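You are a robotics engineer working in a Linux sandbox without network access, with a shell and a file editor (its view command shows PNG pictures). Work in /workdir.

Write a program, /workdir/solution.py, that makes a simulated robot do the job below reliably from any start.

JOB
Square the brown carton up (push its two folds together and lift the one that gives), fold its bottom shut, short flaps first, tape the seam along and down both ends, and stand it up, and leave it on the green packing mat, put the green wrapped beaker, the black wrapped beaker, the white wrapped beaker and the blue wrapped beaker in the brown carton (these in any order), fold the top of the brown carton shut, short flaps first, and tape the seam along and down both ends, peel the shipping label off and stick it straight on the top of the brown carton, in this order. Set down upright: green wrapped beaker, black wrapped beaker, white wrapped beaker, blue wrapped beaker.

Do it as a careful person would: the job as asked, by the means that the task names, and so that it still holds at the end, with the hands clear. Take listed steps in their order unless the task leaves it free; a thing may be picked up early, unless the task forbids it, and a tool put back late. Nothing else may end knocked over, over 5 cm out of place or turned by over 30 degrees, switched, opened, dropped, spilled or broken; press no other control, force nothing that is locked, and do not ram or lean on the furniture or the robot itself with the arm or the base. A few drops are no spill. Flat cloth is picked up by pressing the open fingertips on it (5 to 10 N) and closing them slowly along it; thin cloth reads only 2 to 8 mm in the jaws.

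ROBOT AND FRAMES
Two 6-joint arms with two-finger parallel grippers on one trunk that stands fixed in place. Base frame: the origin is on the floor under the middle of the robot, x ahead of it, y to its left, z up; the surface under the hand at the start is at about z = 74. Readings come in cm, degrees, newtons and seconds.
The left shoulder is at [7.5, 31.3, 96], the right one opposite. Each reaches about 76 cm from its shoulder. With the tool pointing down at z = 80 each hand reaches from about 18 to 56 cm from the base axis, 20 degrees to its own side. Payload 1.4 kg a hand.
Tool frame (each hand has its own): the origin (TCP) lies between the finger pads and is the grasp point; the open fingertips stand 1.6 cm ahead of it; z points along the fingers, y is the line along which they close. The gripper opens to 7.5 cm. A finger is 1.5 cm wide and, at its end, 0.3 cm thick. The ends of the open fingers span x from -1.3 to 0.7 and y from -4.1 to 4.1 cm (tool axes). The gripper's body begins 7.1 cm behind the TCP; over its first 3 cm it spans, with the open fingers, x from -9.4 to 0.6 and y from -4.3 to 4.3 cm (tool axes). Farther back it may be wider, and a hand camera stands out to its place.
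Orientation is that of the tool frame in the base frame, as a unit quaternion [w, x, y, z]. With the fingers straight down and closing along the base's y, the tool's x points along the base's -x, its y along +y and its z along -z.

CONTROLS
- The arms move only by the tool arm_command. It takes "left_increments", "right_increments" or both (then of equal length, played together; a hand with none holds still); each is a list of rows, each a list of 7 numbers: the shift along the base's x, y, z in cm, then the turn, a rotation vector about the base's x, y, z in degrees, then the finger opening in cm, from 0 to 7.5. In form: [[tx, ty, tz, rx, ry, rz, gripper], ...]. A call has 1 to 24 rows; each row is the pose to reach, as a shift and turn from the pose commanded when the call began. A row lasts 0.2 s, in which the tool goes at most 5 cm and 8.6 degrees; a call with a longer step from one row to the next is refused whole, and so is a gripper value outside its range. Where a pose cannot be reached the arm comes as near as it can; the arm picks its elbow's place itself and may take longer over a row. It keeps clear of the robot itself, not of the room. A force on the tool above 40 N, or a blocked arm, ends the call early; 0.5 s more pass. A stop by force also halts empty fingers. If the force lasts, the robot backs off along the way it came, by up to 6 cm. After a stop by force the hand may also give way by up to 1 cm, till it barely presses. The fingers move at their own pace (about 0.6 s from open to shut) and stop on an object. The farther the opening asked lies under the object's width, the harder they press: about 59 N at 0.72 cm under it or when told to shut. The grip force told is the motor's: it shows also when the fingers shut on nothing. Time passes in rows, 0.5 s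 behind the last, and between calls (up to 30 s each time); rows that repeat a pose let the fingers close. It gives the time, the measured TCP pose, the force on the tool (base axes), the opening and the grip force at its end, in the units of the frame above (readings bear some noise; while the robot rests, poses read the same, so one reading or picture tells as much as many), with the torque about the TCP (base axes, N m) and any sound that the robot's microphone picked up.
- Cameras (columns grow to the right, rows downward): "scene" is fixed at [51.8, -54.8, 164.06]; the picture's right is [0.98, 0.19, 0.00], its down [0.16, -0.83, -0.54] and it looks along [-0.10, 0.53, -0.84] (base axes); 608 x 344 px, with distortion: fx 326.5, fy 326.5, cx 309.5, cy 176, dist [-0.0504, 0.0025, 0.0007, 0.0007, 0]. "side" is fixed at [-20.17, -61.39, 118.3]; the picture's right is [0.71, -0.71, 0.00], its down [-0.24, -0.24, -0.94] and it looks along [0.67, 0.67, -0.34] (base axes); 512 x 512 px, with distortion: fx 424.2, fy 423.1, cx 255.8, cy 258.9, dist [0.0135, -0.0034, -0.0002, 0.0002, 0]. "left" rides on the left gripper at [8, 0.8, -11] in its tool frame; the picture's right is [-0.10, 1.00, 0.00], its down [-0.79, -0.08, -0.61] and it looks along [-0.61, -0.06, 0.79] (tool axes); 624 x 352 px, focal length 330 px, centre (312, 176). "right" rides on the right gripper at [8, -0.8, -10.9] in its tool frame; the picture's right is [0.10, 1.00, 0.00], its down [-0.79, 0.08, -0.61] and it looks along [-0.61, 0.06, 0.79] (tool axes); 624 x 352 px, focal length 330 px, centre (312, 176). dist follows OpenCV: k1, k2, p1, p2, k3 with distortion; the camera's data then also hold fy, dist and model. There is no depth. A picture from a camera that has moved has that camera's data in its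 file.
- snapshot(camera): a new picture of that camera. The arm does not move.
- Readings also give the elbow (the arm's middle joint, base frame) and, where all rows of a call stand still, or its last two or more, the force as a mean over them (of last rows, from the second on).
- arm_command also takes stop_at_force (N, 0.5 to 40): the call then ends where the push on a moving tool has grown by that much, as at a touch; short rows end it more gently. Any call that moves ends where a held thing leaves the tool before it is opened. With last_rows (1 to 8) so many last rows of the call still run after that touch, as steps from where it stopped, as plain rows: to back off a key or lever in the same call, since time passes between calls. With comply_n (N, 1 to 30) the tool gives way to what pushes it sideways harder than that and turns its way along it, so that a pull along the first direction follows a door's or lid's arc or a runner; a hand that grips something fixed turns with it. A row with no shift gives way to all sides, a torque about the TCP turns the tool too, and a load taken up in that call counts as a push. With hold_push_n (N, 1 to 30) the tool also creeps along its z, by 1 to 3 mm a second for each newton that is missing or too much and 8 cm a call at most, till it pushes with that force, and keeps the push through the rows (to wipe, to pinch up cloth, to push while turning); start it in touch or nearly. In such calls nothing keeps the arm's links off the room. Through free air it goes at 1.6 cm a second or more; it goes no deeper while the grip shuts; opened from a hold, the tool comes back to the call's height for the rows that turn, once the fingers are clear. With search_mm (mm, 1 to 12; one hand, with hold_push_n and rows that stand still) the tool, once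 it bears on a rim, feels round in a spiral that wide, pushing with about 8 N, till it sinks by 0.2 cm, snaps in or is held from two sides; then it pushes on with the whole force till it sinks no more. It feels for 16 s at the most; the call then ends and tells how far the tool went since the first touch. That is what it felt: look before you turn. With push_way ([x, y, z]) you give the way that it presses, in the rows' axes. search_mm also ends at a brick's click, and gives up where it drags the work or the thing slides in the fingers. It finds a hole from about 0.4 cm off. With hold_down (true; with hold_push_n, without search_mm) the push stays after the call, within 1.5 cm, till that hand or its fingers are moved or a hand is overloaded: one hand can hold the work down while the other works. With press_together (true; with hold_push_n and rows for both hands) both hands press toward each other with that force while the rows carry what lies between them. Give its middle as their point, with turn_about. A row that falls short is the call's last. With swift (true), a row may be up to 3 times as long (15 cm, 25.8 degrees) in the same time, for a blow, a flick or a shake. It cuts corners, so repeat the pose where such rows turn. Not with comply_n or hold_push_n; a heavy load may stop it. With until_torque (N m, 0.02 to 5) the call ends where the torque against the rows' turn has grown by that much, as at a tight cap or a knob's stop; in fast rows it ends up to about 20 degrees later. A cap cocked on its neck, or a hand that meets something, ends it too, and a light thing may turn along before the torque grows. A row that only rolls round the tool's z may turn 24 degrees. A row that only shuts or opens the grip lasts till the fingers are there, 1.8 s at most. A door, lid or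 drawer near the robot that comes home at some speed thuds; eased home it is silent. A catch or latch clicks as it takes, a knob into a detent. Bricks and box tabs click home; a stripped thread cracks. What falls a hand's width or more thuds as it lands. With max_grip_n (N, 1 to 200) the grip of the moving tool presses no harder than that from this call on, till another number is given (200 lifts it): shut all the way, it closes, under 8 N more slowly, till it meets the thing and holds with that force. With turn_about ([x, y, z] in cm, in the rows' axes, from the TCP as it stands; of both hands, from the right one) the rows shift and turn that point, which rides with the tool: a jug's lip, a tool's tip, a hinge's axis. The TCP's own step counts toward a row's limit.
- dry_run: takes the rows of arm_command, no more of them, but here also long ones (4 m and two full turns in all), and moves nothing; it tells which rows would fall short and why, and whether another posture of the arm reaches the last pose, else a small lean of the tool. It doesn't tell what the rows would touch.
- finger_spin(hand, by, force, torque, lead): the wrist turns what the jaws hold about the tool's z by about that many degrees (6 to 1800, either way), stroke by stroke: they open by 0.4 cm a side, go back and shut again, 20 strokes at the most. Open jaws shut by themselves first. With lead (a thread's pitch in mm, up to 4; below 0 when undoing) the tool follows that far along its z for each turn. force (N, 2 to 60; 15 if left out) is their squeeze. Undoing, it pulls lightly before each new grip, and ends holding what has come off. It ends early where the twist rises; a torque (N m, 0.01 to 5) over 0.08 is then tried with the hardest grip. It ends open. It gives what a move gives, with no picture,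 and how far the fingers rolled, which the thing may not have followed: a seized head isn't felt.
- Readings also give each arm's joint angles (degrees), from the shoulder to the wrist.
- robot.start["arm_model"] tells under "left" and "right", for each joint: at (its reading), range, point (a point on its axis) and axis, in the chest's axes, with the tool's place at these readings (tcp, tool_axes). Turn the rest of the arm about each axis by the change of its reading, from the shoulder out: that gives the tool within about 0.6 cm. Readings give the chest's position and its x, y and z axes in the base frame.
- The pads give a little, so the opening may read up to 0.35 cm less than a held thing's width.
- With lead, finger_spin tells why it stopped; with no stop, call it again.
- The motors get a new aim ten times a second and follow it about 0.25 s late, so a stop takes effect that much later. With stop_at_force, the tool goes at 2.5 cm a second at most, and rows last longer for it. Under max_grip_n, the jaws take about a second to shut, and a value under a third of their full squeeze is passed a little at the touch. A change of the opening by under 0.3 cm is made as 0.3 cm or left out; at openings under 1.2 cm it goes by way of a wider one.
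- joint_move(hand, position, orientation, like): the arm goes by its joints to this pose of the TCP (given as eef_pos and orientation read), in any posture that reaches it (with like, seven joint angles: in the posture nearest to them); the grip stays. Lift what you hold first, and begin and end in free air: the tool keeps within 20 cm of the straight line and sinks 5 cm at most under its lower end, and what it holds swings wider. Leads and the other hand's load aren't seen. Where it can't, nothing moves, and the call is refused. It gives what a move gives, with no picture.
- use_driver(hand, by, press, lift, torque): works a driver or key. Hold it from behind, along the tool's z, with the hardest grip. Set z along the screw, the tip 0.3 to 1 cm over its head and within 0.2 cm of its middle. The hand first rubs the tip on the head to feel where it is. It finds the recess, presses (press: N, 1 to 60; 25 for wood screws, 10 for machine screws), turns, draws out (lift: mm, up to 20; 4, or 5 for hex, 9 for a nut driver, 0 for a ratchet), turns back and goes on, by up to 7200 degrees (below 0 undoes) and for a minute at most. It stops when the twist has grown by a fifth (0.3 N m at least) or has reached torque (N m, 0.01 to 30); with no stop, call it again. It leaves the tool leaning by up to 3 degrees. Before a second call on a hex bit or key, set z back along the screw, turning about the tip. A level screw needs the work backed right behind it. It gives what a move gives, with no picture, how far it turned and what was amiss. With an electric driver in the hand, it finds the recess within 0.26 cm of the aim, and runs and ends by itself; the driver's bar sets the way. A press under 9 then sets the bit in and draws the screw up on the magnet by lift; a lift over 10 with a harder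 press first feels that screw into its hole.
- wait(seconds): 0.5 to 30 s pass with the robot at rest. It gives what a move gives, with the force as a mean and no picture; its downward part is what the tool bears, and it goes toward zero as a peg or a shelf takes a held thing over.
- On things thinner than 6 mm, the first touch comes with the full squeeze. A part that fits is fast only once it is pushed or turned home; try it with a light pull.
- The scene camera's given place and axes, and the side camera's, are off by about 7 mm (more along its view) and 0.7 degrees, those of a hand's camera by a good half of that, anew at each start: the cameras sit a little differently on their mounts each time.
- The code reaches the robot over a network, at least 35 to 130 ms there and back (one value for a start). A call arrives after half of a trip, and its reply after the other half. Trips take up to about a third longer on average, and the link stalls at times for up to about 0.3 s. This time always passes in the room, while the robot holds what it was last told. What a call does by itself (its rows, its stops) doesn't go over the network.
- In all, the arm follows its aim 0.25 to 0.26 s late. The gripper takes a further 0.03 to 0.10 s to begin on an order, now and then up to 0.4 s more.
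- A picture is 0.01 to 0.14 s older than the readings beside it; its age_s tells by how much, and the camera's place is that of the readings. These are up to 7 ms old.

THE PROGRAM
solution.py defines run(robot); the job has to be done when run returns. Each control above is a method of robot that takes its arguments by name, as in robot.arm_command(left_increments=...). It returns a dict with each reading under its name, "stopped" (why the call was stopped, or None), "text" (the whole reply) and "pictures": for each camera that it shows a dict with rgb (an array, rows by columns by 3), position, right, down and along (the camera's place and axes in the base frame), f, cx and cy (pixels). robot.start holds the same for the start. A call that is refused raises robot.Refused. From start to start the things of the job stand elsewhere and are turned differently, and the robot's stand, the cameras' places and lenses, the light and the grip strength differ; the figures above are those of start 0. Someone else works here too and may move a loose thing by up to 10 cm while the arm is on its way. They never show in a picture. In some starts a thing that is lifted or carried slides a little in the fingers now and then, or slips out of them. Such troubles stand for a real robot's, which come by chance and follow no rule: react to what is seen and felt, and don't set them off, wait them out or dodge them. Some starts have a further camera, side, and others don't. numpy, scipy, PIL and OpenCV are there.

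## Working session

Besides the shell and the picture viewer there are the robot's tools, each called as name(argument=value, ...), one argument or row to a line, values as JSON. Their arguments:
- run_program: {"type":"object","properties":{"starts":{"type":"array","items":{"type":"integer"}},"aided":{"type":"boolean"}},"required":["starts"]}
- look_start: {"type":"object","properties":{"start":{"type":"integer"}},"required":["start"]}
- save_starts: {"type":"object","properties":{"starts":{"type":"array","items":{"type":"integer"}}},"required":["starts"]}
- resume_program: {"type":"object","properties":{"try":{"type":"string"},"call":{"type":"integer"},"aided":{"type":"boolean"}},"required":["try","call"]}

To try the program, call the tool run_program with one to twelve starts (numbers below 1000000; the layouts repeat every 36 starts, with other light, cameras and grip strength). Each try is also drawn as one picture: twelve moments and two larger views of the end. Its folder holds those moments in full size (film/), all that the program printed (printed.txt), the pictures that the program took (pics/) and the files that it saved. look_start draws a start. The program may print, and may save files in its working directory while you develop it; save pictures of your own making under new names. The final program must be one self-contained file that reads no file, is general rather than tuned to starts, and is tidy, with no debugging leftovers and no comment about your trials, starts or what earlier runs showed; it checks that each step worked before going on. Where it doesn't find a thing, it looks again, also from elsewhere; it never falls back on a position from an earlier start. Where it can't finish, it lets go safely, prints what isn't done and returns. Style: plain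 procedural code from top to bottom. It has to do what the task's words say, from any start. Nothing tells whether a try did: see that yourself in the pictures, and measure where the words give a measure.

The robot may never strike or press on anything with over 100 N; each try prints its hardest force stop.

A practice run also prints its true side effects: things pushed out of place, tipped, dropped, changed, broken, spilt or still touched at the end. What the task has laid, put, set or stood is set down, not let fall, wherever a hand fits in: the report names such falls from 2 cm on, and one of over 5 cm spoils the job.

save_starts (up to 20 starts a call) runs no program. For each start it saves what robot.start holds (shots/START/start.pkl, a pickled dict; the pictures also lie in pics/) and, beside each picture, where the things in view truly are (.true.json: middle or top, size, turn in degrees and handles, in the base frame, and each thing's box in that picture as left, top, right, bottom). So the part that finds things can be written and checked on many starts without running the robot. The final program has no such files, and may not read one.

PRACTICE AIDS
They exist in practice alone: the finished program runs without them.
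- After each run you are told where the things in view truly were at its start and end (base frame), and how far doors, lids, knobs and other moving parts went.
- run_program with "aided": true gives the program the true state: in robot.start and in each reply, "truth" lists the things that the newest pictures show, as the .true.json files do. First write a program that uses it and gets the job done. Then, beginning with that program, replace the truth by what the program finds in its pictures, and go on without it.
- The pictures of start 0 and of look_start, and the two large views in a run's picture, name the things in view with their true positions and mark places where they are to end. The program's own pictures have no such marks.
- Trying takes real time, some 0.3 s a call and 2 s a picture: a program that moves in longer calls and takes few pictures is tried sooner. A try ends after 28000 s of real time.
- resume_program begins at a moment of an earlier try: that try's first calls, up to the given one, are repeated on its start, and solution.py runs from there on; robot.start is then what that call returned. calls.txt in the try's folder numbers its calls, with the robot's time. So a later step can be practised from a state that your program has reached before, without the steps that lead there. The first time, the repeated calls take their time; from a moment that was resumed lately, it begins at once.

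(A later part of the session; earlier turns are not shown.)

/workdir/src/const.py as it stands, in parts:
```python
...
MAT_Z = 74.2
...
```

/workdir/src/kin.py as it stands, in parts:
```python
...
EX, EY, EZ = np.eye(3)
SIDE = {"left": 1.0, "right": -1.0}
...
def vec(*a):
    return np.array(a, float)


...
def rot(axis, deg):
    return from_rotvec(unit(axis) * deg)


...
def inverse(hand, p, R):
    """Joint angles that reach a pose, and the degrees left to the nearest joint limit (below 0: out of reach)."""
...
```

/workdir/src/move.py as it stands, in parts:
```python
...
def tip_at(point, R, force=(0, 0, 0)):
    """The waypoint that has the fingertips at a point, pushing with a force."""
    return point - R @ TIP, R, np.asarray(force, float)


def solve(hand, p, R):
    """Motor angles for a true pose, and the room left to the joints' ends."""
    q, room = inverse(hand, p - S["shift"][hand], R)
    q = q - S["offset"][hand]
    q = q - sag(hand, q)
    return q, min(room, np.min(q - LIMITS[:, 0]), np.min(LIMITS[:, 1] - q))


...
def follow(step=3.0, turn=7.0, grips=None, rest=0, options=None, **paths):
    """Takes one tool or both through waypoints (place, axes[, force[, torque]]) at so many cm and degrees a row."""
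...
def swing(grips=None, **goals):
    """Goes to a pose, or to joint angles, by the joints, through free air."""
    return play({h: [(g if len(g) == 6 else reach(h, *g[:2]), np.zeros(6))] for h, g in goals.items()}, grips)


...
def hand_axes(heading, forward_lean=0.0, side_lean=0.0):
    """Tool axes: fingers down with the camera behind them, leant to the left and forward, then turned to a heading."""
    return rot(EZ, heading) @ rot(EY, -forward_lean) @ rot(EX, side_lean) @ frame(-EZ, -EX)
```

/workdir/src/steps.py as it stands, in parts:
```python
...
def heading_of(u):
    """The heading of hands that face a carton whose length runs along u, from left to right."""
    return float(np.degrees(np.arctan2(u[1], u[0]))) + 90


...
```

```bash
cd /workdir && cat src/steps.py exp/dev.py exp/e9.py mk.py fake.py
```

```text
# ---------------------------------------------------------------- squaring and turning the carton

def heading_of(u):
    """The heading of hands that face a carton whose length runs along u, from left to right."""
    return float(np.degrees(np.arctan2(u[1], u[0]))) + 90


def fold_corner(foot, u, angle):
    """The right fold, with the left one at foot and the walls at an angle."""
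    a = np.radians(angle)
    return foot + 22.5 * u + 0.35 * EZ + 15.3 * (u * np.cos(a) + EZ * np.sin(a))


def push_folds(middle, u):
    """Pushes the folds of the flat carton together and lifts the right one. Returns where the left one is braced."""
    left, right = hand_axes(heading_of(u), 15, -21), hand_axes(heading_of(u), 15, 11)
    foot, far = middle - 19.7 * u, middle + 20.0 * u
    swing(left=tip_at(foot + 16 * EZ, left), right=tip_at(far + 16 * EZ, right), grips={"left": 0, "right": 0})
    follow(left=[tip_at(foot + EZ, left), tip_at(foot, left, -5 * EZ)], right=[tip_at(far + EZ, right), tip_at(far, right, -5 * EZ)], step=2)
    foot, far = tip("left"), tip("right")
    far = foot + 37.3 * u + (far[2] + 0.4 - foot[2]) * EZ
    go("right", tip_at(far + 2.4 * u, right), tip_at(far, right), step=0.8)
    for ramp in (((10, 0),), ((10, 1.5), (16, 1.5), (22, 1.5), (27, 1.5))):
        follow(left=[tip_at(foot, left, f * u - 6 * EZ) for f, _ in ramp], right=[tip_at(far + up * EZ, right, -f * u) for f, up in ramp], step=0.5, rest=2)
        print("span %.1f th %.1f" % (np.linalg.norm(tip("left") - tip("right")), rw()))
    for arc in (((18, 17), (30, 13), (45, 9)), ((60, 6), (75, 4), (90, 3))):
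        follow(left=[tip_at(foot, hand_axes(heading_of(u), 15, -max(21, a - 62)), f * u - 5 * EZ) for a, f in arc],
               right=[tip_at(fold_corner(foot, u, a) + 0.2 * u - min(2.5, 0.6 + a / 30) * EZ, right, -f * u) for a, f in arc], step=1)
        print("span %.1f th %.1f" % (np.linalg.norm(tip("left") - tip("right")), rw()))
    go("right", *[tip_at(fold_corner(foot, u, a) + out * u - 2 * EZ, right) for a, out in ((70, 0.5), (50, 0.5), (35, 1), (30, 3))], step=1.5)
    go("right", moved("right", 8 * EZ))
    return foot


def over_fold(foot, u, hold):
    """Takes the raised fold between the right hand's fingers and bends the walls well past square, so that they spring back to it."""
    jaws, lean = 7.0, np.radians(22)
    left, right = aim("left")[1], hand_axes(heading_of(u), 15, 22)
    across, along = -u * np.cos(lean) + EZ * np.sin(lean), -u * np.sin(lean) - EZ * np.cos(lean)

    def astride(angle):
        corner, a = fold_corner(foot, u, angle), np.radians(angle)
        if angle < 70:
            return corner + 2.3 * along + jaws / 2 * across
        return corner - jaws * np.sin(a + lean) / np.sin(a) * u - jaws / 2 * across

    go("right", tip_at(astride(30) + 4 * u + 6 * EZ, right), grip=jaws)
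    go("right", tip_at(astride(30) + 3 * u, right), tip_at(astride(30), right), step=1.5)
    arc = ((31, 4, 0), (45, 5, 0), (60, 4, 0), (75, 3, 3), (91, 2, 10))
    follow(left=[tip_at(foot, left, f * u - 5 * EZ) for _, f, _ in arc], right=[tip_at(astride(a), right, -f * u - d * EZ) for a, f, d in arc], step=1)
    go("left", moved("left", -u + 4 * EZ), moved("left", -8 * u + 20 * EZ))
    go("right", *[tip_at(astride(a), right, -f * u - d * EZ) for a, f, d in ((100, 1, 10), (115, 0, 8), (135, 0, 7))], step=1)
    pause(hold)
    go("right", *[tip_at(astride(a) + up * EZ, right) for a, up in ((125, 0), (110, 0.3), (95, 1), (90, 3), (90, 10))], step=1)


def turn_over(middle, u, reach_before, reach_after, goal, goal_u, squeeze=6.0):
    """Takes the carton between both hands by its end walls and turns its near side to the top.

    The reaches are from its middle to its underside, before and after; goal is the point of the mat under its middle in the end."""
    def hold(centre, heading, lean, gap=0.0, force=0.0):
        way = rot(EZ, heading) @ -EY
        return {h: tip_at(centre - s * (11.6 + gap) * way, hand_axes(heading, lean, -s * 36), s * force * way) for h, s in SIDE.items()}

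    def run(*holds, **how):
        return follow(**{h: [x[h] for x in holds] for h in SIDE}, **how)

    first, last = heading_of(u), heading_of(goal_u)
    swing(**hold(middle + 20 * EZ, first, 40, 5), grips={"left": 0, "right": 0})
    run(hold(middle + 8 * EZ, first, 68, 4), hold(middle, first, 68, 2.5))
    run(hold(middle, first, 68), hold(middle, first, 68, force=squeeze), step=1)
    yield "held"
    path = []
    for t in np.linspace(0, 1, 7):
        a = np.radians(90 * t)
        centre = middle + (goal - middle) * t
        centre[2] = MAT_Z + reach_before * np.cos(a) + reach_after * np.sin(a) + 2.0
        path.append(hold(centre, first + (last - first) * t, 68 - 90 * t, force=squeeze))
    run(*path, step=1.5, turn=4)
    yield "turned"
    centre = vec(goal[0], goal[1], MAT_Z + reach_after - 0.4)
    run(hold(centre, last, -22, force=squeeze), step=0.7)
    yield "down"
    run(hold(centre, last, -22), hold(centre, last, -22, 2.5), step=1)
    run(hold(centre + 5 * EZ, last, 0, 4), hold(centre + 16 * EZ, last, 20, 5))


# ---- dev helpers
import pickle, base64, zlib
class Counter:
    def __init__(self, robot, n): self.r = robot; self.n = n; self.start = robot.start; self.Refused = robot.Refused; self.truth = robot.start.get("truth", []); self.log = []
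    def __getattr__(self, name):
        f = getattr(self.r, name)
        def call(**kw):
            out = f(**kw); self.n += 1
            if "truth" in out: self.truth = out["truth"]
            extra = [l for l in out["text"].split("\n") if not l.startswith(("time", "left_", "right_", "chest", "taken", "stops so far", "left joints", "right joints"))]
            if extra: print("   #%d" % self.n, " / ".join(extra).replace("hand out of reach, approached as far as the arm can","SHORT")[:200])
            return out
        return call

def dev_begin(robot):
    if STATE:
        S.update(pickle.loads(zlib.decompress(base64.b64decode(STATE))))
        S["robot"] = Counter(robot, S.pop("calls"))
        if "left_eef_pos" in robot.start: S["now"] = robot.start
        if "sent" not in S:
            S["sent"]=dict(S["aim"]);S["goal"]=dict(S["aim"]);S["push"]={h:np.zeros(6) for h in SIDE};S["drag"]={h:np.zeros(6) for h in SIDE}
        return True
    begin(Counter(robot, 0))
    return False

def save(tag):
    d = {k: v for k, v in S.items() if k != "robot"}
    d["now"] = {k: v for k, v in S["now"].items() if k != "pictures"}
    d["calls"] = S["robot"].n
    pickle.dump(d, open("state_%s.pkl" % tag, "wb"))
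    print("SAVED", tag, "call", d["calls"])

def truth():
    t = S["robot"].truth
    t = t["things"] if isinstance(t, dict) else t
    return {x["name"].replace("brown carton ", ""): x for x in t}

def gauge():
    M = np.array(truth()["green packing mat"]["top"])[:2]
    d = np.append(M - S["mat"][:2], 0)
    for h in SIDE: S["shift"][h] = S["shift"][h] + d
    S["fixed"] = {k: (a + d, b) for k, (a, b) in S["fixed"].items()}
    S["mat"][:2] = M

def rep(tag=""):
    T = truth()
    try: c, R, th = true_box(); c = "c%s u%s w%s" % (c.round(1), R[:, 0].round(2), R[:, 2].round(2))
    except Exception: c = "?"
    print("  T", tag, "t=%.0f" % S["now"]["time"], c, " ".join("%s=%.0f" % ("".join(w[0] for w in n.split()[:2]), x["now"]) for n, x in sorted(T.items()) if "now" in x))

def st(tag="", hands=SIDE):
    f = lambda v: "[" + " ".join("%.1f" % x for x in v) + "]"
    print("  S", tag, " | ".join("%s p%s e%s F%s w%.1f" % (h[0], f(pose(h)[0]), f(pose(h)[0] - aim(h)[0]), f(S["now"][h + "_ft_force"]), width(h)) for h in hands))

def shot(*cams):
    for c in cams or ("scene", "side"):
        if c in S["robot"].start["pictures"] or c in ("scene", "left", "right") or S.get("has_side"):
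            look(c)

def quiet(): print(" " * 2500)
def rw():
    T=truth(); return T["right wall"]["now"] if "right wall" in T else T["left wall"]["now"] if "left wall" in T else 180-T["back wall"]["now"]
def true_box():
    """centre, [u,v,w] with w toward the bottom flaps, wall angle"""
    T=truth(); th=rw(); a=np.radians(th); d=vec(np.cos(a),np.sin(a),0); n=vec(np.sin(a),-np.cos(a),0)
    mid={"front":-7.5*d-0.175*EY,"back":7.5*d+0.175*EY,"right":11*EX+0.175*n,"left":-11*EX-0.175*n}
    A=[];B=[]
    for k,m in mid.items():
        x=T.get("brown carton" if k=="front" else k+" wall")
        if x: A.append(m);B.append(x["centre"])
        for e,sg in (("bottom",1),("top",-1)):
            x=T.get("%s %s flap"%(k,e))
            if x: A.append(m+sg*EZ*(5.1 if k in("front","back") else 4.7));B.append(x["pivot"])
    A=np.array(A);B=np.array(B,float)
    R=Rot.align_vectors(B-B.mean(0),A-A.mean(0))[0].as_matrix()
    return B.mean(0)-R@A.mean(0),R,th
VIEWS=[]
_look=look
def look(camera):
    v=_look(camera); VIEWS.append((v,S["robot"].n,S["robot"].truth)); return v
def dump():
    keep=("name","f","mid","dist","at","axes","on_tool","q","width","tool")
    pickle.dump({"views":[({k:v[k] for k in keep if k in v},n,t) for v,n,t in VIEWS],"S":{k:v for k,v in S.items() if k not in("robot","now")}},open("views.pkl","wb"))
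FAKE=False
def box(c,yaw=-88):
    if FAKE: return vec(*c),rot(EZ,yaw)@EX
    c,B,th=true_box(); u=unit(B[:,0]*vec(1,1,0)); return c,u*np.sign(-u[1])
def run(robot):
    dev_begin(robot)
    look("scene")
    c,B,th=true_box(); u=unit(B[:,0]*vec(1,1,0))
    foot=push_folds(vec(c[0],c[1],MAT_Z),u); rep("pushed")
    over_fold(foot,u,25); rep("folded"); pause(15); rep("rest"); save("square")
    c,u=box((45.5,0,82))
    if not FAKE and rw()<70: return quiet()
    for tag in turn_over(c,u,7.85,12.6,vec(43,-6,0),rot(EZ,-72)@EX): rep(tag); st()
    look("scene"); rep("stood"); save("stood")
    quiet()
import sys,base64,zlib,pickle,glob,py_compile
# mk.py exp_file [run_dir tag]
mods=open('/workdir/src/ORDER').read().split()
src=''.join(open(f'/workdir/src/{m}.py').read() for m in mods)
state=''
if len(sys.argv)>2:
    d=glob.glob(f'/workdir/runs/{sys.argv[2]}*')[0]
    raw=open(f'{d}/state_{sys.argv[3]}.pkl','rb').read()
    state=base64.b64encode(zlib.compress(raw)).decode();print('resume',d.split('/')[-1],'call',pickle.loads(raw)['calls'])
src+=f'\nSTATE = "{state}"\n'+open('/workdir/exp/dev.py').read()+'\n'+open(sys.argv[1]).read()
open('/workdir/solution.py','w').write(src);py_compile.compile('/workdir/solution.py',doraise=True)
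# runs solution.py against a robot that just follows the rows (checks reach and crashes only)
import sys,pickle,glob,os,numpy as np
os.chdir('/workdir/tmp')
G={};exec(compile(open('/workdir/solution.py').read(),'solution.py','exec'),G)
import base64,zlib
S0=pickle.loads(zlib.decompress(base64.b64decode(G['STATE'])))
shot=pickle.load(open('/workdir/shots/1/start.pkl','rb'))
class Fake:
    Refused=Exception
    def __init__(s):
        s.now=dict(S0['now']);s.now['text']='time';s.now['pictures']=shot['pictures'];s.now['stopped']=None
        s.q={h:S0.get('sent',S0.get('aim'))[h].copy() for h in G['SIDE']};s.start=dict(s.now);s.n=0
    def arm_command(s,**kw):
        s.n+=1
        for h in G['SIDE']:
            rows=kw.get(h+'_increments')
            if not rows: continue
            p0,R0=G['forward'](h,s.q[h])[:2];low=(99,0)
            for r in rows:
                p=p0+r[:3];R=G['from_rotvec'](r[3:6])@R0
                q,room=G['inverse'](h,p,R);low=min(low,(room,q),key=lambda x:x[0])
            s.q[h]=q
            if low[0]<1.5: print('   LOW ROOM call',s.n,h,round(low[0]),low[1].round())
            s.now=dict(s.now);s.now[h+'_joint angles']=list(np.insert(s.q[h],2,0));s.now[h+'_eef_pos']=list(p);s.now[h+'_orientation']=G['to_quat'](R);s.now[h+'_width']=r[6]
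        return s.now
    def snapshot(s,camera): return s.now
    def wait(s,seconds): return s.now
G['st']=G['rep']=G['quiet']=G['save']=G['dump']=G['print']=lambda *a,**k:None
G['FAKE']=True;G['run'](Fake());print('fake ok')
```

```bash
cd /workdir && cat src/see.py src/calib.py; cat tmp/lib.py; cat p.sh last.sh mont.py crop.py
```

```text
# ---------------------------------------------------------------- pictures

def as_view(camera, pic):
    """A picture with its camera; a hand camera's place follows from the joints and the calibration."""
    view = {"name": camera, "rgb": pic["rgb"], "f": vec(pic["f"], pic.get("fy", pic["f"])), "mid": vec(pic["cx"] - 0.5, pic["cy"] - 0.5),
            "dist": np.array(pic.get("dist", np.zeros(5)), float), "at": np.array(pic["position"], float),
            "axes": np.column_stack([pic["right"], pic["down"], pic["along"]])}
    view["soft"] = cv2.GaussianBlur(pic["rgb"].astype(np.float32), (0, 0), 0.8)
    if camera in SIDE:
        p, R = np.array(S["now"][camera + "_eef_pos"]), from_quat(S["now"][camera + "_orientation"])
        view["on_tool"] = (R.T @ (view["at"] - p), R.T @ view["axes"])
        view["q"] = joints(camera) + sag(camera, joints(camera))
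        view["width"] = width(camera)
        place_view(view, S["offset"][camera], S["shift"][camera], S["mount"][camera])
    elif camera in S.get("fixed", {}):
        view["at"], view["axes"] = S["fixed"][camera]
    return view


def place_view(view, offset, shift, mount):
    p, R = forward(view["name"], view["q"] + offset)[:2]
    view["tool"] = (p + shift, R)
    view["at"] = p + shift + R @ (view["on_tool"][0] + mount[:3])
    view["axes"] = R @ from_rotvec(mount[3:]) @ view["on_tool"][1]


def look(camera):
    reply = S["robot"].snapshot(camera=camera)
    return as_view(camera, reply["pictures"][camera])


def project(view, points):
    """Pixels of points; those behind the camera land far outside the picture."""
    local = (np.asarray(points, float) - view["at"]) @ view["axes"]
    xy = local[..., :2] / np.maximum(local[..., 2:], 0.01)
    if view["dist"].any():
        k1, k2, p1, p2, _ = view["dist"]
        x, y = xy[..., 0], xy[..., 1]
        r2 = np.minimum(x * x + y * y, 2.5)
        gain = 1 + k1 * r2 + k2 * r2 * r2
        xy = np.stack([x * gain + 2 * p1 * x * y + p2 * (r2 + 2 * x * x), y * gain + p1 * (r2 + 2 * y * y) + 2 * p2 * x * y], -1)
    return xy * view["f"] + view["mid"]


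def local_rays(view, pixels):
    xy = (np.asarray(pixels, float).reshape(-1, 2) - view["mid"]) / view["f"]
    if view["dist"].any() and len(xy):
        xy = cv2.undistortPoints(xy[:, None], np.eye(3), view["dist"])[:, 0]
    return np.column_stack([xy, np.ones(len(xy))])


def on_plane(view, pixels, z):
    rays = local_rays(view, pixels) @ view["axes"].T
    return view["at"] + rays * ((z - view["at"][2]) / np.minimum(rays[:, 2], -1e-3))[:, None]


def inside(view, pixels, margin=2):
    rows, cols = view["rgb"].shape[:2]
    return (pixels[..., 0] >= margin) & (pixels[..., 1] >= margin) & (pixels[..., 0] < cols - 1 - margin) & (pixels[..., 1] < rows - 1 - margin)


def sample(image, pixels):
    """Values of an image at pixels of any shape."""
    flat = np.clip(pixels.reshape(-1, 2), -10, 5000).astype(np.float32)
    count = len(flat)
    flat = np.vstack([flat, np.zeros((-count % 1024 + 1024, 2), np.float32)]).reshape(-1, 1024, 2)
    out = cv2.remap(image, flat[..., 0], flat[..., 1], cv2.INTER_LINEAR, borderMode=cv2.BORDER_REPLICATE)
    return out.reshape(-1, *image.shape[2:])[:count].reshape(*pixels.shape[:-1], *image.shape[2:])


def gripper_mask(view):
    """The part of a hand camera's picture that its own gripper covers."""
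    if "mask" not in view:
        mask = np.zeros(view["rgb"].shape[:2], np.uint8)
        if view["name"] in SIDE:
            p, R = view["tool"]
            half = view["width"] / 2
            parts = [[(x, s * (half + y), z) for x, y, z in FINGER] for s in (-1, 1)]
            parts.append([(x, y, -6.3) for x in (-9.5, 1.2) for y in (-6.5, 6.5)] + [(1.2, y, -7.5) for y in (-6.5, 6.5)])
            for part in parts:
                hull = cv2.convexHull(np.clip(project(view, p + np.array(part) @ R.T), -2000, 2000).astype(np.int32))
                cv2.fillConvexPoly(mask, hull, 1)
            mask = cv2.dilate(mask, np.ones((7, 7), np.uint8))
        view["mask"] = mask
    return view["mask"]


def view_pose(camera_at, target, camera_side):
    """A tool pose that puts the hand camera at a place, with the target in the clear part of its picture."""
    R = frame(np.asarray(target, float) - camera_at, camera_side) @ rot(EY, 26)
    return np.asarray(camera_at, float) - R @ vec(8, 0, -11), R


# ---------------------------------------------------------------- finding the mat, and calibrating arms and cameras on it

def mat_green(view):
    r, g, b = np.moveaxis(view["soft"], -1, 0)
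    mask = ((g - r) / (g + r + 20) > 0.10) & (g > 0.95 * b)
    return cv2.morphologyEx(mask.astype(np.uint8), cv2.MORPH_OPEN, np.ones((3, 3), np.uint8))


def green_rim(view):
    """Rays to points where green meets wood or card, with the direction in the picture that leads off the green."""
    points, normals = [np.zeros((0, 2))], [np.zeros((0, 2))]
    for contour in cv2.findContours(mat_green(view), cv2.RETR_LIST, cv2.CHAIN_APPROX_NONE)[0]:
        c = contour[:, 0].astype(float)
        along = np.roll(c, -5, 0) - np.roll(c, 5, 0)
        length = np.linalg.norm(along, axis=1)
        keep = (length > 9.5) & inside(view, c, 6) & (np.arange(len(c)) % 4 == 0) & (len(c) > 40)
        points.append(c[keep])
        normals.append(along[keep, ::-1] * vec(-1, 1) / length[keep, None])
    points, normals = np.vstack(points), np.vstack(normals)
    steps = np.arange(-5, 5.01, 0.5)
    profile = sample(view["soft"], points[:, None] + normals[:, None] * steps[None, :, None])
    near, far = profile[:, :3].mean(1), profile[:, -3:].mean(1)
    keep = (far[:, 0] > near[:, 0] + 35) & (far[:, 0] > far[:, 1])
    slope = np.diff(profile[..., 0], axis=1)
    k, i = slope.argmax(1).clip(2, len(steps) - 4), np.arange(len(points))
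    a, b, c = slope[i, k - 2], slope[i, k], slope[i, k + 2]
    at = steps[k] + 0.25 + np.clip(0.5 * (a - c) / (a - 2 * b + c - 1e-6), -1, 1)
    return local_rays(view, (points + normals * at[:, None])[keep]), normals[keep]


def mat_corners(mat):
    return vec(mat[0], mat[1], MAT_Z) + (vec((-1, -1, 0), (1, -1, 0), (1, 1, 0), (-1, 1, 0)) * MAT_HALF) @ rot(EZ, mat[2]).T


def mat_lines(view, mat):
    corners = mat_corners(mat) - view["at"]
    lines = np.cross(corners, np.roll(corners, -1, 0)) @ view["axes"]
    return lines / np.linalg.norm(lines[:, :2], axis=1, keepdims=True)


def match_rim(view, mat, reach):
    """The points of the green's rim that lie within so many pixels of an edge of the mat, and that edge."""
    if "rim" not in view:
        view["rim"] = green_rim(view)
    rays, normals = view["rim"]
    lines, corners = mat_lines(view, mat), mat_corners(mat)
    cost = np.abs(rays @ lines.T) * view["f"][0] + 1e3 * (normals @ lines[:, :2].T < np.cos(np.radians(9 if reach < 8 else 15)))
    world = rays @ view["axes"].T
    ground = view["at"] + world * ((MAT_Z - view["at"][2]) / np.minimum(world[:, 2], -1e-3))[:, None]
    for k in range(4):
        edge = corners[(k + 1) % 4] - corners[k]
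        t = (ground - corners[k]) @ unit(edge)
        cost[:, k] += 1e3 * ((t < -reach / 4) | (t > np.linalg.norm(edge) + reach / 4))
    keep = cost.min(1) < reach
    return rays[keep], cost.argmin(1)[keep]


def rough_mat(views):
    """The place of the mat that covers the most green and the least bare rim, from any pictures."""
    xs, ys = np.arange(10, 90, 0.5), np.arange(-70, 50, 0.5)
    grid = np.stack([*np.meshgrid(xs, ys, indexing="ij"), np.full((len(xs), len(ys)), MAT_Z)], -1)
    green = np.zeros(grid.shape[:2], np.float32)
    for view in views:
        pixels = project(view, grid)
        green += sample(mat_green(view).astype(np.float32), pixels) * inside(view, pixels) * (0.3 if view["name"] in SIDE else 1.0)
    size = np.array([4 * MAT_HALF[1], 4 * MAT_HALF[0]], int)
    score = sum(cv2.boxFilter(green, -1, tuple(int(v) for v in size + grow), normalize=False, borderType=cv2.BORDER_CONSTANT) for grow in (-2, 1, 4))
    if score.max() < 300:
        return None
    i, j = np.nonzero(score >= 0.995 * score.max())
    return vec(xs[i].mean(), ys[j].mean(), 0)


def finger_tips(views):
    """Pixels of the two open fingertips, which stand still while the background changes."""
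    bright = np.percentile([v["rgb"].max(2) for v in views], 75, axis=0).astype(np.float32)
    fine = cv2.resize(bright, None, fx=4, fy=4, interpolation=cv2.INTER_CUBIC)
    tips = []
    for left in (175, 355):
        window = fine[4 * 85:4 * 200, 4 * left:4 * (left + 100)]
        level = (np.percentile(window, 5) + np.percentile(window[:120], 50)) / 2
        labels = cv2.connectedComponents((window < level).astype(np.uint8))[1]
        if not labels[-1].any():
            return None
        rows, cols = np.nonzero(labels == np.bincount(labels[-1][labels[-1] > 0]).argmax())
        tips.append(((cols[rows < rows.min() + 12].mean() + 0.5) / 4 + left - 0.5, rows.min() / 4 + 84.5))
    return np.array(tips)


def calibrate(views, mat):
    """Fits the joints' zeros, the cameras' mounts and the mat's place to the mat's edges in all pictures."""
    fixed = [v for v in views if v["name"] not in SIDE][:1]
    given = [(np.array(S["robot"].start["pictures"][v["name"]]["position"], float), np.column_stack([S["robot"].start["pictures"][v["name"]][k] for k in ("right", "down", "along")])) for v in fixed]
    moving = {h: [v for v in views if v["name"] == h] for h in SIDE}
    tips = {h: finger_tips([v for v in moving[h] if v["width"] > 7.4]) for h in SIDE}
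    spread = np.concatenate([[0.7, 1, 1, 4, 1.5, 1.5, 1.5, 0.8, 0.6, 0.35, 0.35, 0.35, 0.35, 0.35, 0.35]] * 2 + [[0.5, 0.5, 0.7, 0.45, 0.45, 0.45, 10, 10, 0.5]])
    start = np.zeros(39)
    start[36:38] = mat[:2]

    def place(x):
        for k, h in enumerate(SIDE):
            for v in moving[h]:
                place_view(v, x[15 * k:15 * k + 6], x[15 * k + 6:15 * k + 9], x[15 * k + 9:15 * k + 15])
        for v, (at, axes) in zip(fixed, given):
            v["at"], v["axes"] = at + x[30:33], from_rotvec(x[33:36]) @ axes

    used = moving["left"] + moving["right"] + fixed
    x = start.copy()
    for reach in (70, 45, 28, 16, 9, 5, 3):
        place(x)
        matches = [match_rim(v, x[36:], reach) for v in used]

        def misfit(y):
            place(y)
            out = [(mat_lines(v, y[36:])[k] * rays).sum(1) * v["f"][0] / 3 for v, (rays, k) in zip(used, matches)]
            for h in SIDE:
                if tips[h] is not None:
                    v = moving[h][0]
                    seen = project(v, v["tool"][0] + vec((0.57, -3.95, 1.6), (0.57, 3.95, 1.6)) @ v["tool"][1].T)
                    out += [(seen - tips[h]).ravel() / 3] * 6
            return np.concatenate(out + [(y - start) / spread / 3] * 3)

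        fit = least_squares(misfit, x, loss="soft_l1", f_scale=reach / 12, max_nfev=5)
        x = fit.x
    place(x)
    for k, h in enumerate(SIDE):
        S["offset"][h], S["shift"][h], S["mount"][h] = x[15 * k:15 * k + 6], x[15 * k + 6:15 * k + 9], x[15 * k + 9:15 * k + 15]
    S["fixed"] = {v["name"]: (v["at"], v["axes"]) for v in fixed}
    S["mat"] = x[36:]
    return {h: sum(len(m[1]) for v, m in zip(used, matches) if v["name"] == h) for h in SIDE}, np.median(np.abs(fit.fun[:-117])) * 3


def survey_poses(hand, mat, count):
    """Poses from which the hand camera sees the mat's rim, as unlike each other in the joints as can be."""
    s, middle, dice = SIDE[hand], vec(mat[0], mat[1], MAT_Z), np.random.default_rng(0)
    found = []
    for _ in range(1500):
        target = middle + vec(dice.uniform(-12, 12), dice.uniform(-18, 18), 0)
        at = vec(dice.uniform(20, 52), mat[1] + s * dice.uniform(-8, 42), dice.uniform(100, 124))
        way = unit(target - at)
        p, R = view_pose(at, target, rot(way, dice.uniform(0, 360)) @ np.cross(way, EX))
        q, room = inverse(hand, p, R)
        if way[2] < -0.62 and room > 10 and p[2] > 94 and 25 < p[0] < mat[0] + 8 and R[2, 2] < -0.45 and q[2] < 135:
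            found.append(q)
    scale = vec(1.5, 1.5, 1, 1, 1.2, 0.6)
    chosen = [S["goal"][hand]]
    for _ in range(count):
        chosen.append(max(found, key=lambda q: min(np.linalg.norm((q - c) * scale) for c in chosen)))
    order, left = chosen[:1], chosen[1:]
    while left:
        order.append(left.pop(int(np.argmin([np.abs(q - order[-1]).max() for q in left]))))
    return order[1:]


def survey():
    """Looks at the table from all sides and calibrates on the mat. Returns the pictures."""
    views = [as_view(name, pic) for name, pic in S["robot"].start["pictures"].items()]
    swing(left=HOME, right=HOME)
    scene = look("scene")
    mat = rough_mat([scene] + [v for v in views if v["name"] != "scene"])
    if mat is None:
        raise Failed("the mat is not to be seen")
    views = [scene]
    for hand in SIDE:
        for q in survey_poses(hand, mat, 12):
            swing(**{hand: q})
            views.append(look(hand))
        swing(**{hand: HOME})
    points, misfit = calibrate(views, mat)
    print("calibrated", points, round(float(misfit), 2))
    return views
import sys
G={}
src=''.join(open(f'/workdir/src/{m}.py').read() for m in open('/workdir/src/ORDER').read().split())
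exec(src,G)
globals().update({k:v for k,v in G.items() if not k.startswith('__')})
import pickle
def tri(obs):
    A=np.zeros((3,3));b=np.zeros(3)
    for v,px in obs:
        d=unit(local_rays(v,px)[0]@v['axes'].T);M=np.eye(3)-np.outer(d,d);A+=M;b+=M@v['at']
    p=np.linalg.solve(A,b)
    return p,[np.round(project(v,p)-px,1) for v,px in obs]
#!/bin/bash
grep -v '^ *$' $(/workdir/last.sh)/printed.txt | cut -c1-${1:-330}
#!/bin/bash
ls -dt /workdir/runs/*/ | head -${1:-1} | tail -1
import sys,cv2,numpy as np
# usage: mont.py cols scale files...   (suffix :r rotates by 180)
cols=int(sys.argv[1]);sc=float(sys.argv[2]);ims=[]
for f in sys.argv[3:]:
    r=f.endswith(':r');f=f[:-2] if r else f
    im=cv2.imread(f)
    if r: im=im[::-1,::-1].copy()
    im=cv2.resize(im,None,fx=sc,fy=sc,interpolation=cv2.INTER_CUBIC if sc>1 else cv2.INTER_AREA)
    cv2.putText(im,f.split('/')[-1][:-4],(3,14),0,0.5,(0,255,255),1)
    ims.append(im)
h=max(i.shape[0] for i in ims);w=max(i.shape[1] for i in ims)
rows=(len(ims)+cols-1)//cols
o=np.zeros((rows*h,cols*w,3),np.uint8)
for k,i in enumerate(ims): o[k//cols*h:k//cols*h+i.shape[0],k%cols*w:k%cols*w+i.shape[1]]=i
cv2.imwrite('/workdir/tmp/m.png',o)
import sys,cv2,numpy as np
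# crop.py cols scale file:x0,y0,x1,y1[:r] ...
cols=int(sys.argv[1]);sc=float(sys.argv[2]);ims=[]
for a in sys.argv[3:]:
    p=a.split(':');im=cv2.imread(p[0]);x0,y0,x1,y1=map(int,p[1].split(','));im=im[y0:y1,x0:x1]
    if 'r' in p[2:]: im=im[::-1,::-1]
    if 'g' in p[2:]: im=(255*(im/255.)**0.6).astype(np.uint8)
    im=cv2.resize(im,None,fx=sc,fy=sc,interpolation=cv2.INTER_CUBIC);cv2.putText(im,p[0].split('/')[-1][:-4],(3,14),0,0.5,(0,255,255),1);ims.append(im)
h=max(i.shape[0] for i in ims);w=max(i.shape[1] for i in ims);rows=(len(ims)+cols-1)//cols
o=np.zeros((rows*h,cols*w,3),np.uint8)
for k,i in enumerate(ims): o[k//cols*h:k//cols*h+i.shape[0],k%cols*w:k%cols*w+i.shape[1]]=i
cv2.imwrite('/workdir/tmp/m.png',o)
```

View /workdir/start0/pics/000_scene.png

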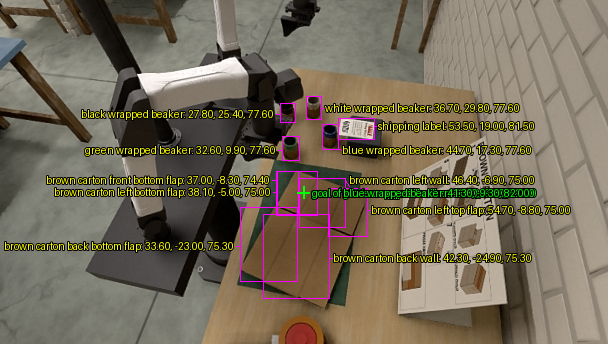

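```bash
cd /workdir && cat > tmp/turnsearch.py <<'E'
exec(open('/workdir/tmp/lib.py').read())
import itertools
TIP=vec(0.3,0,1.6)
def axes(h,heading,lean,side,kind):
    s=SIDE[h]
    R=hand_axes(heading,lean,-s*side)
    if kind: R=R@rot(EZ,kind*s*90)
    return R
def room(c,heading,lean,side,kind):
    out=[]
    for h,s in SIDE.items():
        way=rot(EZ,heading)@-EY
        R=axes(h,heading,lean,side,kind)
        p=c-s*11.6*way-R@TIP
        q,r=inverse(h,p,R)
        cam=p+R@vec(8,0,-11)
        if cam[2]<77.5: r=min(r,(cam[2]-77.5)*10)
        if q[2]>158: r=min(r,158-q[2])
        out.append(r)
    return min(out)
for kind in (0,1,-1):
  for side in (25,36,50,60,70):
    print('kind',kind,'side',side, axes('left',0,0,side,kind)[:,0].round(1))
    for (x,y,z,hd) in ((38,-15,82,0),(45,-5,82,0),(45,-10,82,0),(52,-20,82,0),(52,-25,82,0),(43,-8,87.5,0),(43,-8,87.5,18),(47,-19,87.5,0),(47,-19,87.5,18),(39,-9,87.5,18)):
        ok=[l for l in range(-50,120,2) if room(vec(x,y,z),hd,l,side,kind)>4]
        print('  (%d,%d,%d,%d):'%(x,y,z,hd),(min(ok),max(ok)) if ok else None,end='')
    print()
E
python3 tmp/turnsearch.py
```

```text
kind 0 side 25 [-1.  0.  0.]
  (38,-15,82,0): (-26, 50)  (45,-5,82,0): (-18, 72)  (45,-10,82,0): (-14, 70)  (52,-20,82,0): (16, 74)  (52,-25,82,0): (24, 74)  (43,-8,87,0): (-14, 66)  (43,-8,87,18): (0, 84)  (47,-19,87,0): (6, 82)  (47,-19,87,18): (10, 88)  (39,-9,87,18): (-6, 76)
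kind 0 side 36 [-1.  0.  0.]
  (38,-15,82,0): (-26, 58)  (45,-5,82,0): (-20, 72)  (45,-10,82,0): (-18, 72)  (52,-20,82,0): (10, 72)  (52,-25,82,0): (18, 72)  (43,-8,87,0): (-16, 70)  (43,-8,87,18): (2, 82)  (47,-19,87,0): (0, 84)  (47,-19,87,18): (18, 90)  (39,-9,87,18): (-4, 82)
kind 0 side 50 [-1.  0.  0.]
  (38,-15,82,0): (-24, 70)  (45,-5,82,0): (-22, 70)  (45,-10,82,0): (-16, 70)  (52,-20,82,0): (10, 70)  (52,-25,82,0): (20, 70)  (43,-8,87,0): (-18, 82)  (43,-8,87,18): (10, 78)  (47,-19,87,0): (6, 88)  (47,-19,87,18): (38, 80)  (39,-9,87,18): (4, 60)
kind 0 side 60 [-1.  0.  0.]
  (38,-15,82,0): (-18, 66)  (45,-5,82,0): (-24, 66)  (45,-10,82,0): (-14, 66)  (52,-20,82,0): (22, 66)  (52,-25,82,0): (36, 66)  (43,-8,87,0): (-16, 82)  (43,-8,87,18): (22, 74)  (47,-19,87,0): (16, 78)  (47,-19,87,18): None  (39,-9,87,18): (16, 54)
kind 0 side 70 [-1.  0.  0.]
  (38,-15,82,0): (-4, 58)  (45,-5,82,0): (-22, 58)  (45,-10,82,0): (-8, 58)  (52,-20,82,0): None  (52,-25,82,0): None  (43,-8,87,0): (-12, 84)  (43,-8,87,18): None  (47,-19,87,0): None  (47,-19,87,18): None  (39,-9,87,18): None
kind 1 side 25 [-0.   0.9 -0.4]
  (38,-15,82,0): (-28, 36)  (45,-5,82,0): (-20, 64)  (45,-10,82,0): (-18, 54)  (52,-20,82,0): (12, 72)  (52,-25,82,0): (22, 76)  (43,-8,87,0): (-18, 54)  (43,-8,87,18): (-6, 72)  (47,-19,87,0): (4, 66)  (47,-19,87,18): (66, 82)  (39,-9,87,18): (-12, 58)
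kind 1 side 36 [-0.   0.8 -0.6]
  (38,-15,82,0): (-28, 40)  (45,-5,82,0): (-24, 62)  (45,-10,82,0): (-22, 56)  (52,-20,82,0): (4, 76)  (52,-25,82,0): (12, 80)  (43,-8,87,0): (-20, 54)  (43,-8,87,18): (-4, 78)  (47,-19,87,0): (-6, 78)  (47,-19,87,18): (80, 86)  (39,-9,87,18): (-8, 64)
kind 1 side 50 [-0.   0.6 -0.8]
  (38,-15,82,0): (-24, 14)  (45,-5,82,0): (-26, 64)  (45,-10,82,0): (-22, 68)  (52,-20,82,0): (0, 82)  (52,-25,82,0): (82, 86)  (43,-8,87,0): (-20, 58)  (43,-8,87,18): None  (47,-19,87,0): (0, 82)  (47,-19,87,18): None  (39,-9,87,18): None
kind 1 side 60 [-0.   0.5 -0.9]
  (38,-15,82,0): (-20, -20)  (45,-5,82,0): (-28, 64)  (45,-10,82,0): (-20, 64)  (52,-20,82,0): None  (52,-25,82,0): None  (43,-8,87,0): (-18, 70)  (43,-8,87,18): None  (47,-19,87,0): None  (47,-19,87,18): None  (39,-9,87,18): None
kind 1 side 70 [-0.   0.3 -0.9]
  (38,-15,82,0): None  (45,-5,82,0): (-26, 62)  (45,-10,82,0): None  (52,-20,82,0): None  (52,-25,82,0): None  (43,-8,87,0): (-14, 70)  (43,-8,87,18): None  (47,-19,87,0): None  (47,-19,87,18): None  (39,-9,87,18): None
kind -1 side 25 [-0.  -0.9  0.4]
  (38,-15,82,0): None  (45,-5,82,0): (-26, 66)  (45,-10,82,0): (-24, 68)  (52,-20,82,0): (48, 80)  (52,-25,82,0): (54, 84)  (43,-8,87,0): (-20, 60)  (43,-8,87,18): (72, 76)  (47,-19,87,0): (52, 80)  (47,-19,87,18): (74, 86)  (39,-9,87,18): None
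kind -1 side 36 [-0.  -0.8  0.6]
  (38,-15,82,0): (52, 66)  (45,-5,82,0): (-28, 68)  (45,-10,82,0): (-24, 70)  (52,-20,82,0): (42, 84)  (52,-25,82,0): (50, 88)  (43,-8,87,0): (-22, 74)  (43,-8,87,18): (64, 66)  (47,-19,87,0): (46, 84)  (47,-19,87,18): (68, 84)  (39,-9,87,18): None
kind -1 side 50 [-0.  -0.6  0.8]
  (38,-15,82,0): (46, 62)  (45,-5,82,0): (-32, 70)  (45,-10,82,0): (-26, 70)  (52,-20,82,0): (42, 88)  (52,-25,82,0): (48, 90)  (43,-8,87,0): (-24, 74)  (43,-8,87,18): (58, 64)  (47,-19,87,0): (44, 88)  (47,-19,87,18): (64, 80)  (39,-9,87,18): None
kind -1 side 60 [-0.  -0.5  0.9]
  (38,-15,82,0): (48, 60)  (45,-5,82,0): (-34, 72)  (45,-10,82,0): (20, 74)  (52,-20,82,0): (44, 80)  (52,-25,82,0): (50, 78)  (43,-8,87,0): (2, 76)  (43,-8,87,18): (56, 58)  (47,-19,87,0): (46, 78)  (47,-19,87,18): None  (39,-9,87,18): None
kind -1 side 70 [-0.  -0.3  0.9]
  (38,-15,82,0): (52, 58)  (45,-5,82,0): (-34, 78)  (45,-10,82,0): (34, 76)  (52,-20,82,0): None  (52,-25,82,0): None  (43,-8,87,0): (26, 80)  (43,-8,87,18): None  (47,-19,87,0): None  (47,-19,87,18): None  (39,-9,87,18): None
```

```bash
cd /workdir && python3 - <<'E'
s=open('src/steps.py').read()
i=s.index('def turn_over')
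s=s[:i]+'''def by_its_ends(centre, heading, lean, gap=0.0, squeeze=0.0, down=0.0):
    """Waypoints for both hands, with the shut fingertips at the middles of the carton's end walls."""
    way = rot(EZ, heading) @ -EY
    return {h: tip_at(centre - s * (11.35 + gap) * way, hand_axes(heading, lean, -s * 36), s * squeeze * way - down * EZ) for h, s in SIDE.items()}


def in_reach(*pairs, room=3):
    return all(solve(h, *w[:2])[1] > room and solve(h, *w[:2])[0][2] < 158 for pair in pairs for h, w in pair.items())


def together(*pairs, **how):
    return follow(**{h: [pair[h] for pair in pairs] for h in SIDE}, **how)


def turn_over(middle, heading, before, after, goal, squeeze=6.0, most=90):
    """Takes the carton between both hands by its end walls and turns its near side to the top.

    before and after are the heights of the grip over the mat; goal is where the grip ends.
    What the wrists lack of a quarter turn, the carton makes up for by rolling over its edge."""
    def on_edge(angle, lift=0.0):
        a = np.radians(angle)
        centre = middle + (goal - middle) * min(1.0, angle / 60)
        return vec(centre[0] - (before * np.cos(a - np.pi / 2) * 0), centre[1], MAT_Z + before * np.cos(a) + after * np.sin(a) + lift)

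    def path(first, amount):
        return [by_its_ends(on_edge(a, 1.5), heading * (1 - a / amount), first - a, 0, squeeze) for a in np.linspace(0, amount, 7)]

    first = max(lean for lean in range(40, 72, 2) if lean == 40 or in_reach(by_its_ends(middle, heading, lean), by_its_ends(middle, heading, lean, 2.5)))
    amount = max(a for a in range(66, most + 1, 2) if a == 66 or in_reach(*path(first, a)[3:]))
    last = first - amount
    print("lean", first, last)
    swing(**by_its_ends(middle + 20 * EZ, heading, 40, 5), grips={"left": 0, "right": 0})
    together(by_its_ends(middle + 8 * EZ, heading, first, 4), by_its_ends(middle, heading, first, 2.5))
    together(by_its_ends(middle, heading, first), by_its_ends(middle, heading, first, 0, squeeze), step=1)
    yield "held"
    together(*path(first, amount), step=1.5, turn=4)
    yield "turned"
    together(by_its_ends(on_edge(amount), 0, last, 0, squeeze), by_its_ends(on_edge(90), 0, last, 0, squeeze, 1.5), step=0.6, rest=2)
    yield "down"
    together(by_its_ends(on_edge(90), 0, last), by_its_ends(on_edge(90), 0, last + 4, 2.5), step=1)
    together(by_its_ends(on_edge(90, 5), 0, last + 24, 4), by_its_ends(on_edge(90, 14), 0, 35, 5))
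'''
open('src/steps.py','w').write(s)
s=open('exp/e9.py').read()
s=s.replace("turn_over(c,u,7.85,12.6,vec(43,-6,0),rot(EZ,-72)@EX)","turn_over(c,heading_of(u),7.85,12.6,vec(42,-6,0))")
open('exp/e9.py','w').write(s)
E
python3 mk.py exp/e9.py 008 cal && python3 fake.py
```

```text
resume 008_start1 call 52
fake ok
```

resume_program(
  try="008_start1",
  call=52,
  aided=true,
)

```text
start 1: the program ran to its end; ended at 159 s after 18 calls; force stops 0; side effects: none; picture: runs/029_start1/film.png
truly, at the start (base frame, cm): brown carton middle [45.6, -1.2, 74.4], turned -87.0 degrees; green packing mat top [42.5, -5.0, 74.2], turned -90.0 degrees; green wrapped beaker middle [39.5, 22.9, 77.6], turned 113.0 degrees; brown carton inside top [41.1, -1.4, 82.0], turned -87.0 degrees; black wrapped beaker middle [30.7, 34.4, 77.6], turned -84.0 degrees; white wrapped beaker middle [49.7, 40.9, 77.6], turned -169.0 degrees; blue wrapped beaker middle [38.9, 33.4, 77.6], turned 131.0 degrees; shipping label middle [60.2, 26.6, 81.5], turned -99.0 degrees; brown carton left bottom flap middle [37.0, 2.0, 75.0], turned to 0.0 degrees (shut 90.0, open 0.0); brown carton front bottom flap middle [36.7, -1.6, 74.4], turned to 0.0 degrees (shut 90.0, open 0.0); brown carton left wall middle [45.4, 2.3, 75.0], turned to 2.0 degrees (shut 90.0, open 0.0); brown carton back bottom flap middle [37.4, -16.5, 75.3], turned to 0.0 degrees (shut 90.0, open 0.0); brown carton back wall middle [46.3, -16.1, 75.3], turned to 178.0 degrees (shut 90.0, open 0.0); brown carton left top flap middle [53.9, 2.7, 75.0], turned to 0.0 degrees (shut 90.0, open 0.0); brown carton front top flap middle [54.5, -0.8, 74.4], turned to 0.0 degrees (shut 90.0, open 0.0);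 brown carton right wall middle [46.5, -19.7, 74.6], turned to 2.0 degrees (shut 90.0, open 0.0)
truly, at the end (base frame, cm): brown carton middle [45.2, 0.5, 74.4], turned -87.0 degrees; green packing mat top [42.5, -5.0, 74.2], turned -90.0 degrees; green wrapped beaker middle [39.5, 22.9, 77.6], turned 113.0 degrees; brown carton inside top [40.8, 0.3, 82.1], turned -87.0 degrees; black wrapped beaker middle [30.7, 34.4, 77.6], turned -84.0 degrees; white wrapped beaker middle [49.7, 40.9, 77.6], turned -169.0 degrees; blue wrapped beaker middle [38.9, 33.4, 77.6], turned 131.0 degrees; shipping label middle [60.2, 26.6, 81.5], turned -99.0 degrees; brown carton back wall middle [46.0, -14.5, 75.3], turned to 178.0 degrees (shut 90.0, open 0.0); brown carton left wall middle [45.1, 4.0, 75.0], turned to 2.0 degrees (shut 90.0, open 0.0); brown carton back bottom flap middle [37.1, -14.9, 75.3], turned to 0.3 degrees (shut 90.0, open 0.0); label feeder middle [62.8, 26.2, 77.7], turned -99.0 degrees; brown carton left bottom flap middle [36.6, 3.6, 75.0], turned to 0.1 degrees (shut 90.0, open 0.0); brown carton left top flap middle [53.6, 4.4, 75.0], turned to 0.1 degrees (shut 90.0, open 0.0); brown carton right wall middle [46.2, -18.0, 74.6], turned to 2.0 degrees (shut 90.0, open 0.0); brown carton back top flap middle [54.9, -14.0, 75.3], turned to 0.3 degrees (shut 90.0, open 0.0)
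truly, parts that move: brown carton left bottom flap turns from 90 (shut) to 0 (open) degrees: 0 at the start, 0 to 0.1 on the way, 0.1 at the end; brown carton front bottom flap turns from 90 (shut) to 0 (open) degrees: 0 at the start, 0 to 0 on the way, -0 at the end; brown carton left wall turns from 90 (shut) to 0 (open) degrees: 2 at the start, 2 to 2 on the way, 2 at the end; brown carton back bottom flap turns from 90 (shut) to 0 (open) degrees: 0 at the start, 0 to 0.3 on the way, 0.3 at the end; brown carton back wall turns from 90 (shut) to 0 (open) degrees: 178 at the start, 178 to 178 on the way, 178 at the end; brown carton left top flap turns from 90 (shut) to 0 (open) degrees: 0 at the start, 0 to 0.1 on the way, 0.1 at the end; brown carton front top flap turns from 90 (shut) to 0 (open) degrees: 0 at the start, 0 to 0 on the way, 0 at the end; brown carton right wall turns from 90 (shut) to 0 (open) degrees: 2 at the start, 2 to 2 on the way, 2 at the end
```

```bash
cd /workdir && ./p.sh; cat runs/029_start1/calls.txt | tail -20 | cut -c1-200
```

```text
span 36.7 th 2.0
span 35.8 th 2.0
span 36.7 th 2.0
span 36.6 th 2.0
  T pushed t=101 c[45.6 -7.  74.8] u[ 0.05 -1.   -0.  ] w[-1.   -0.05 -0.  ] bw=178 fb=-0 ft=0 lb=0 lt=0 lw=2 rb=0 rw=2
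  T folded t=144 c[45.6 -7.  74.8] u[ 0.05 -1.    0.  ] w[-1.   -0.05 -0.  ] bb=0 bt=0 bw=178 lb=0 lt=0 lw=2 rw=2
  T rest t=159 c[45.6 -7.  74.8] u[ 0.05 -1.    0.  ] w[-1.   -0.05 -0.  ] bb=0 bt=0 bw=178 lb=0 lt=0 lw=2 rw=2
SAVED square call 70
51 74.7 s snapshot
52 78.7 s arm_command
53 78.8 s snapshot
54 81.2 s arm_command
55 83.8 s arm_command
56 85.5 s arm_command
57 87.3 s arm_command
58 90.1 s arm_command
59 93.1 s arm_command
60 96.1 s arm_command
61 99.3 s arm_command
62 100.6 s arm_command
63 101.7 s arm_command
64 103.7 s arm_command
65 107.9 s arm_command
66 110.2 s arm_command
67 113.1 s arm_command
68 138.7 s wait
69 143.5 s arm_command
70 159.1 s wait
```

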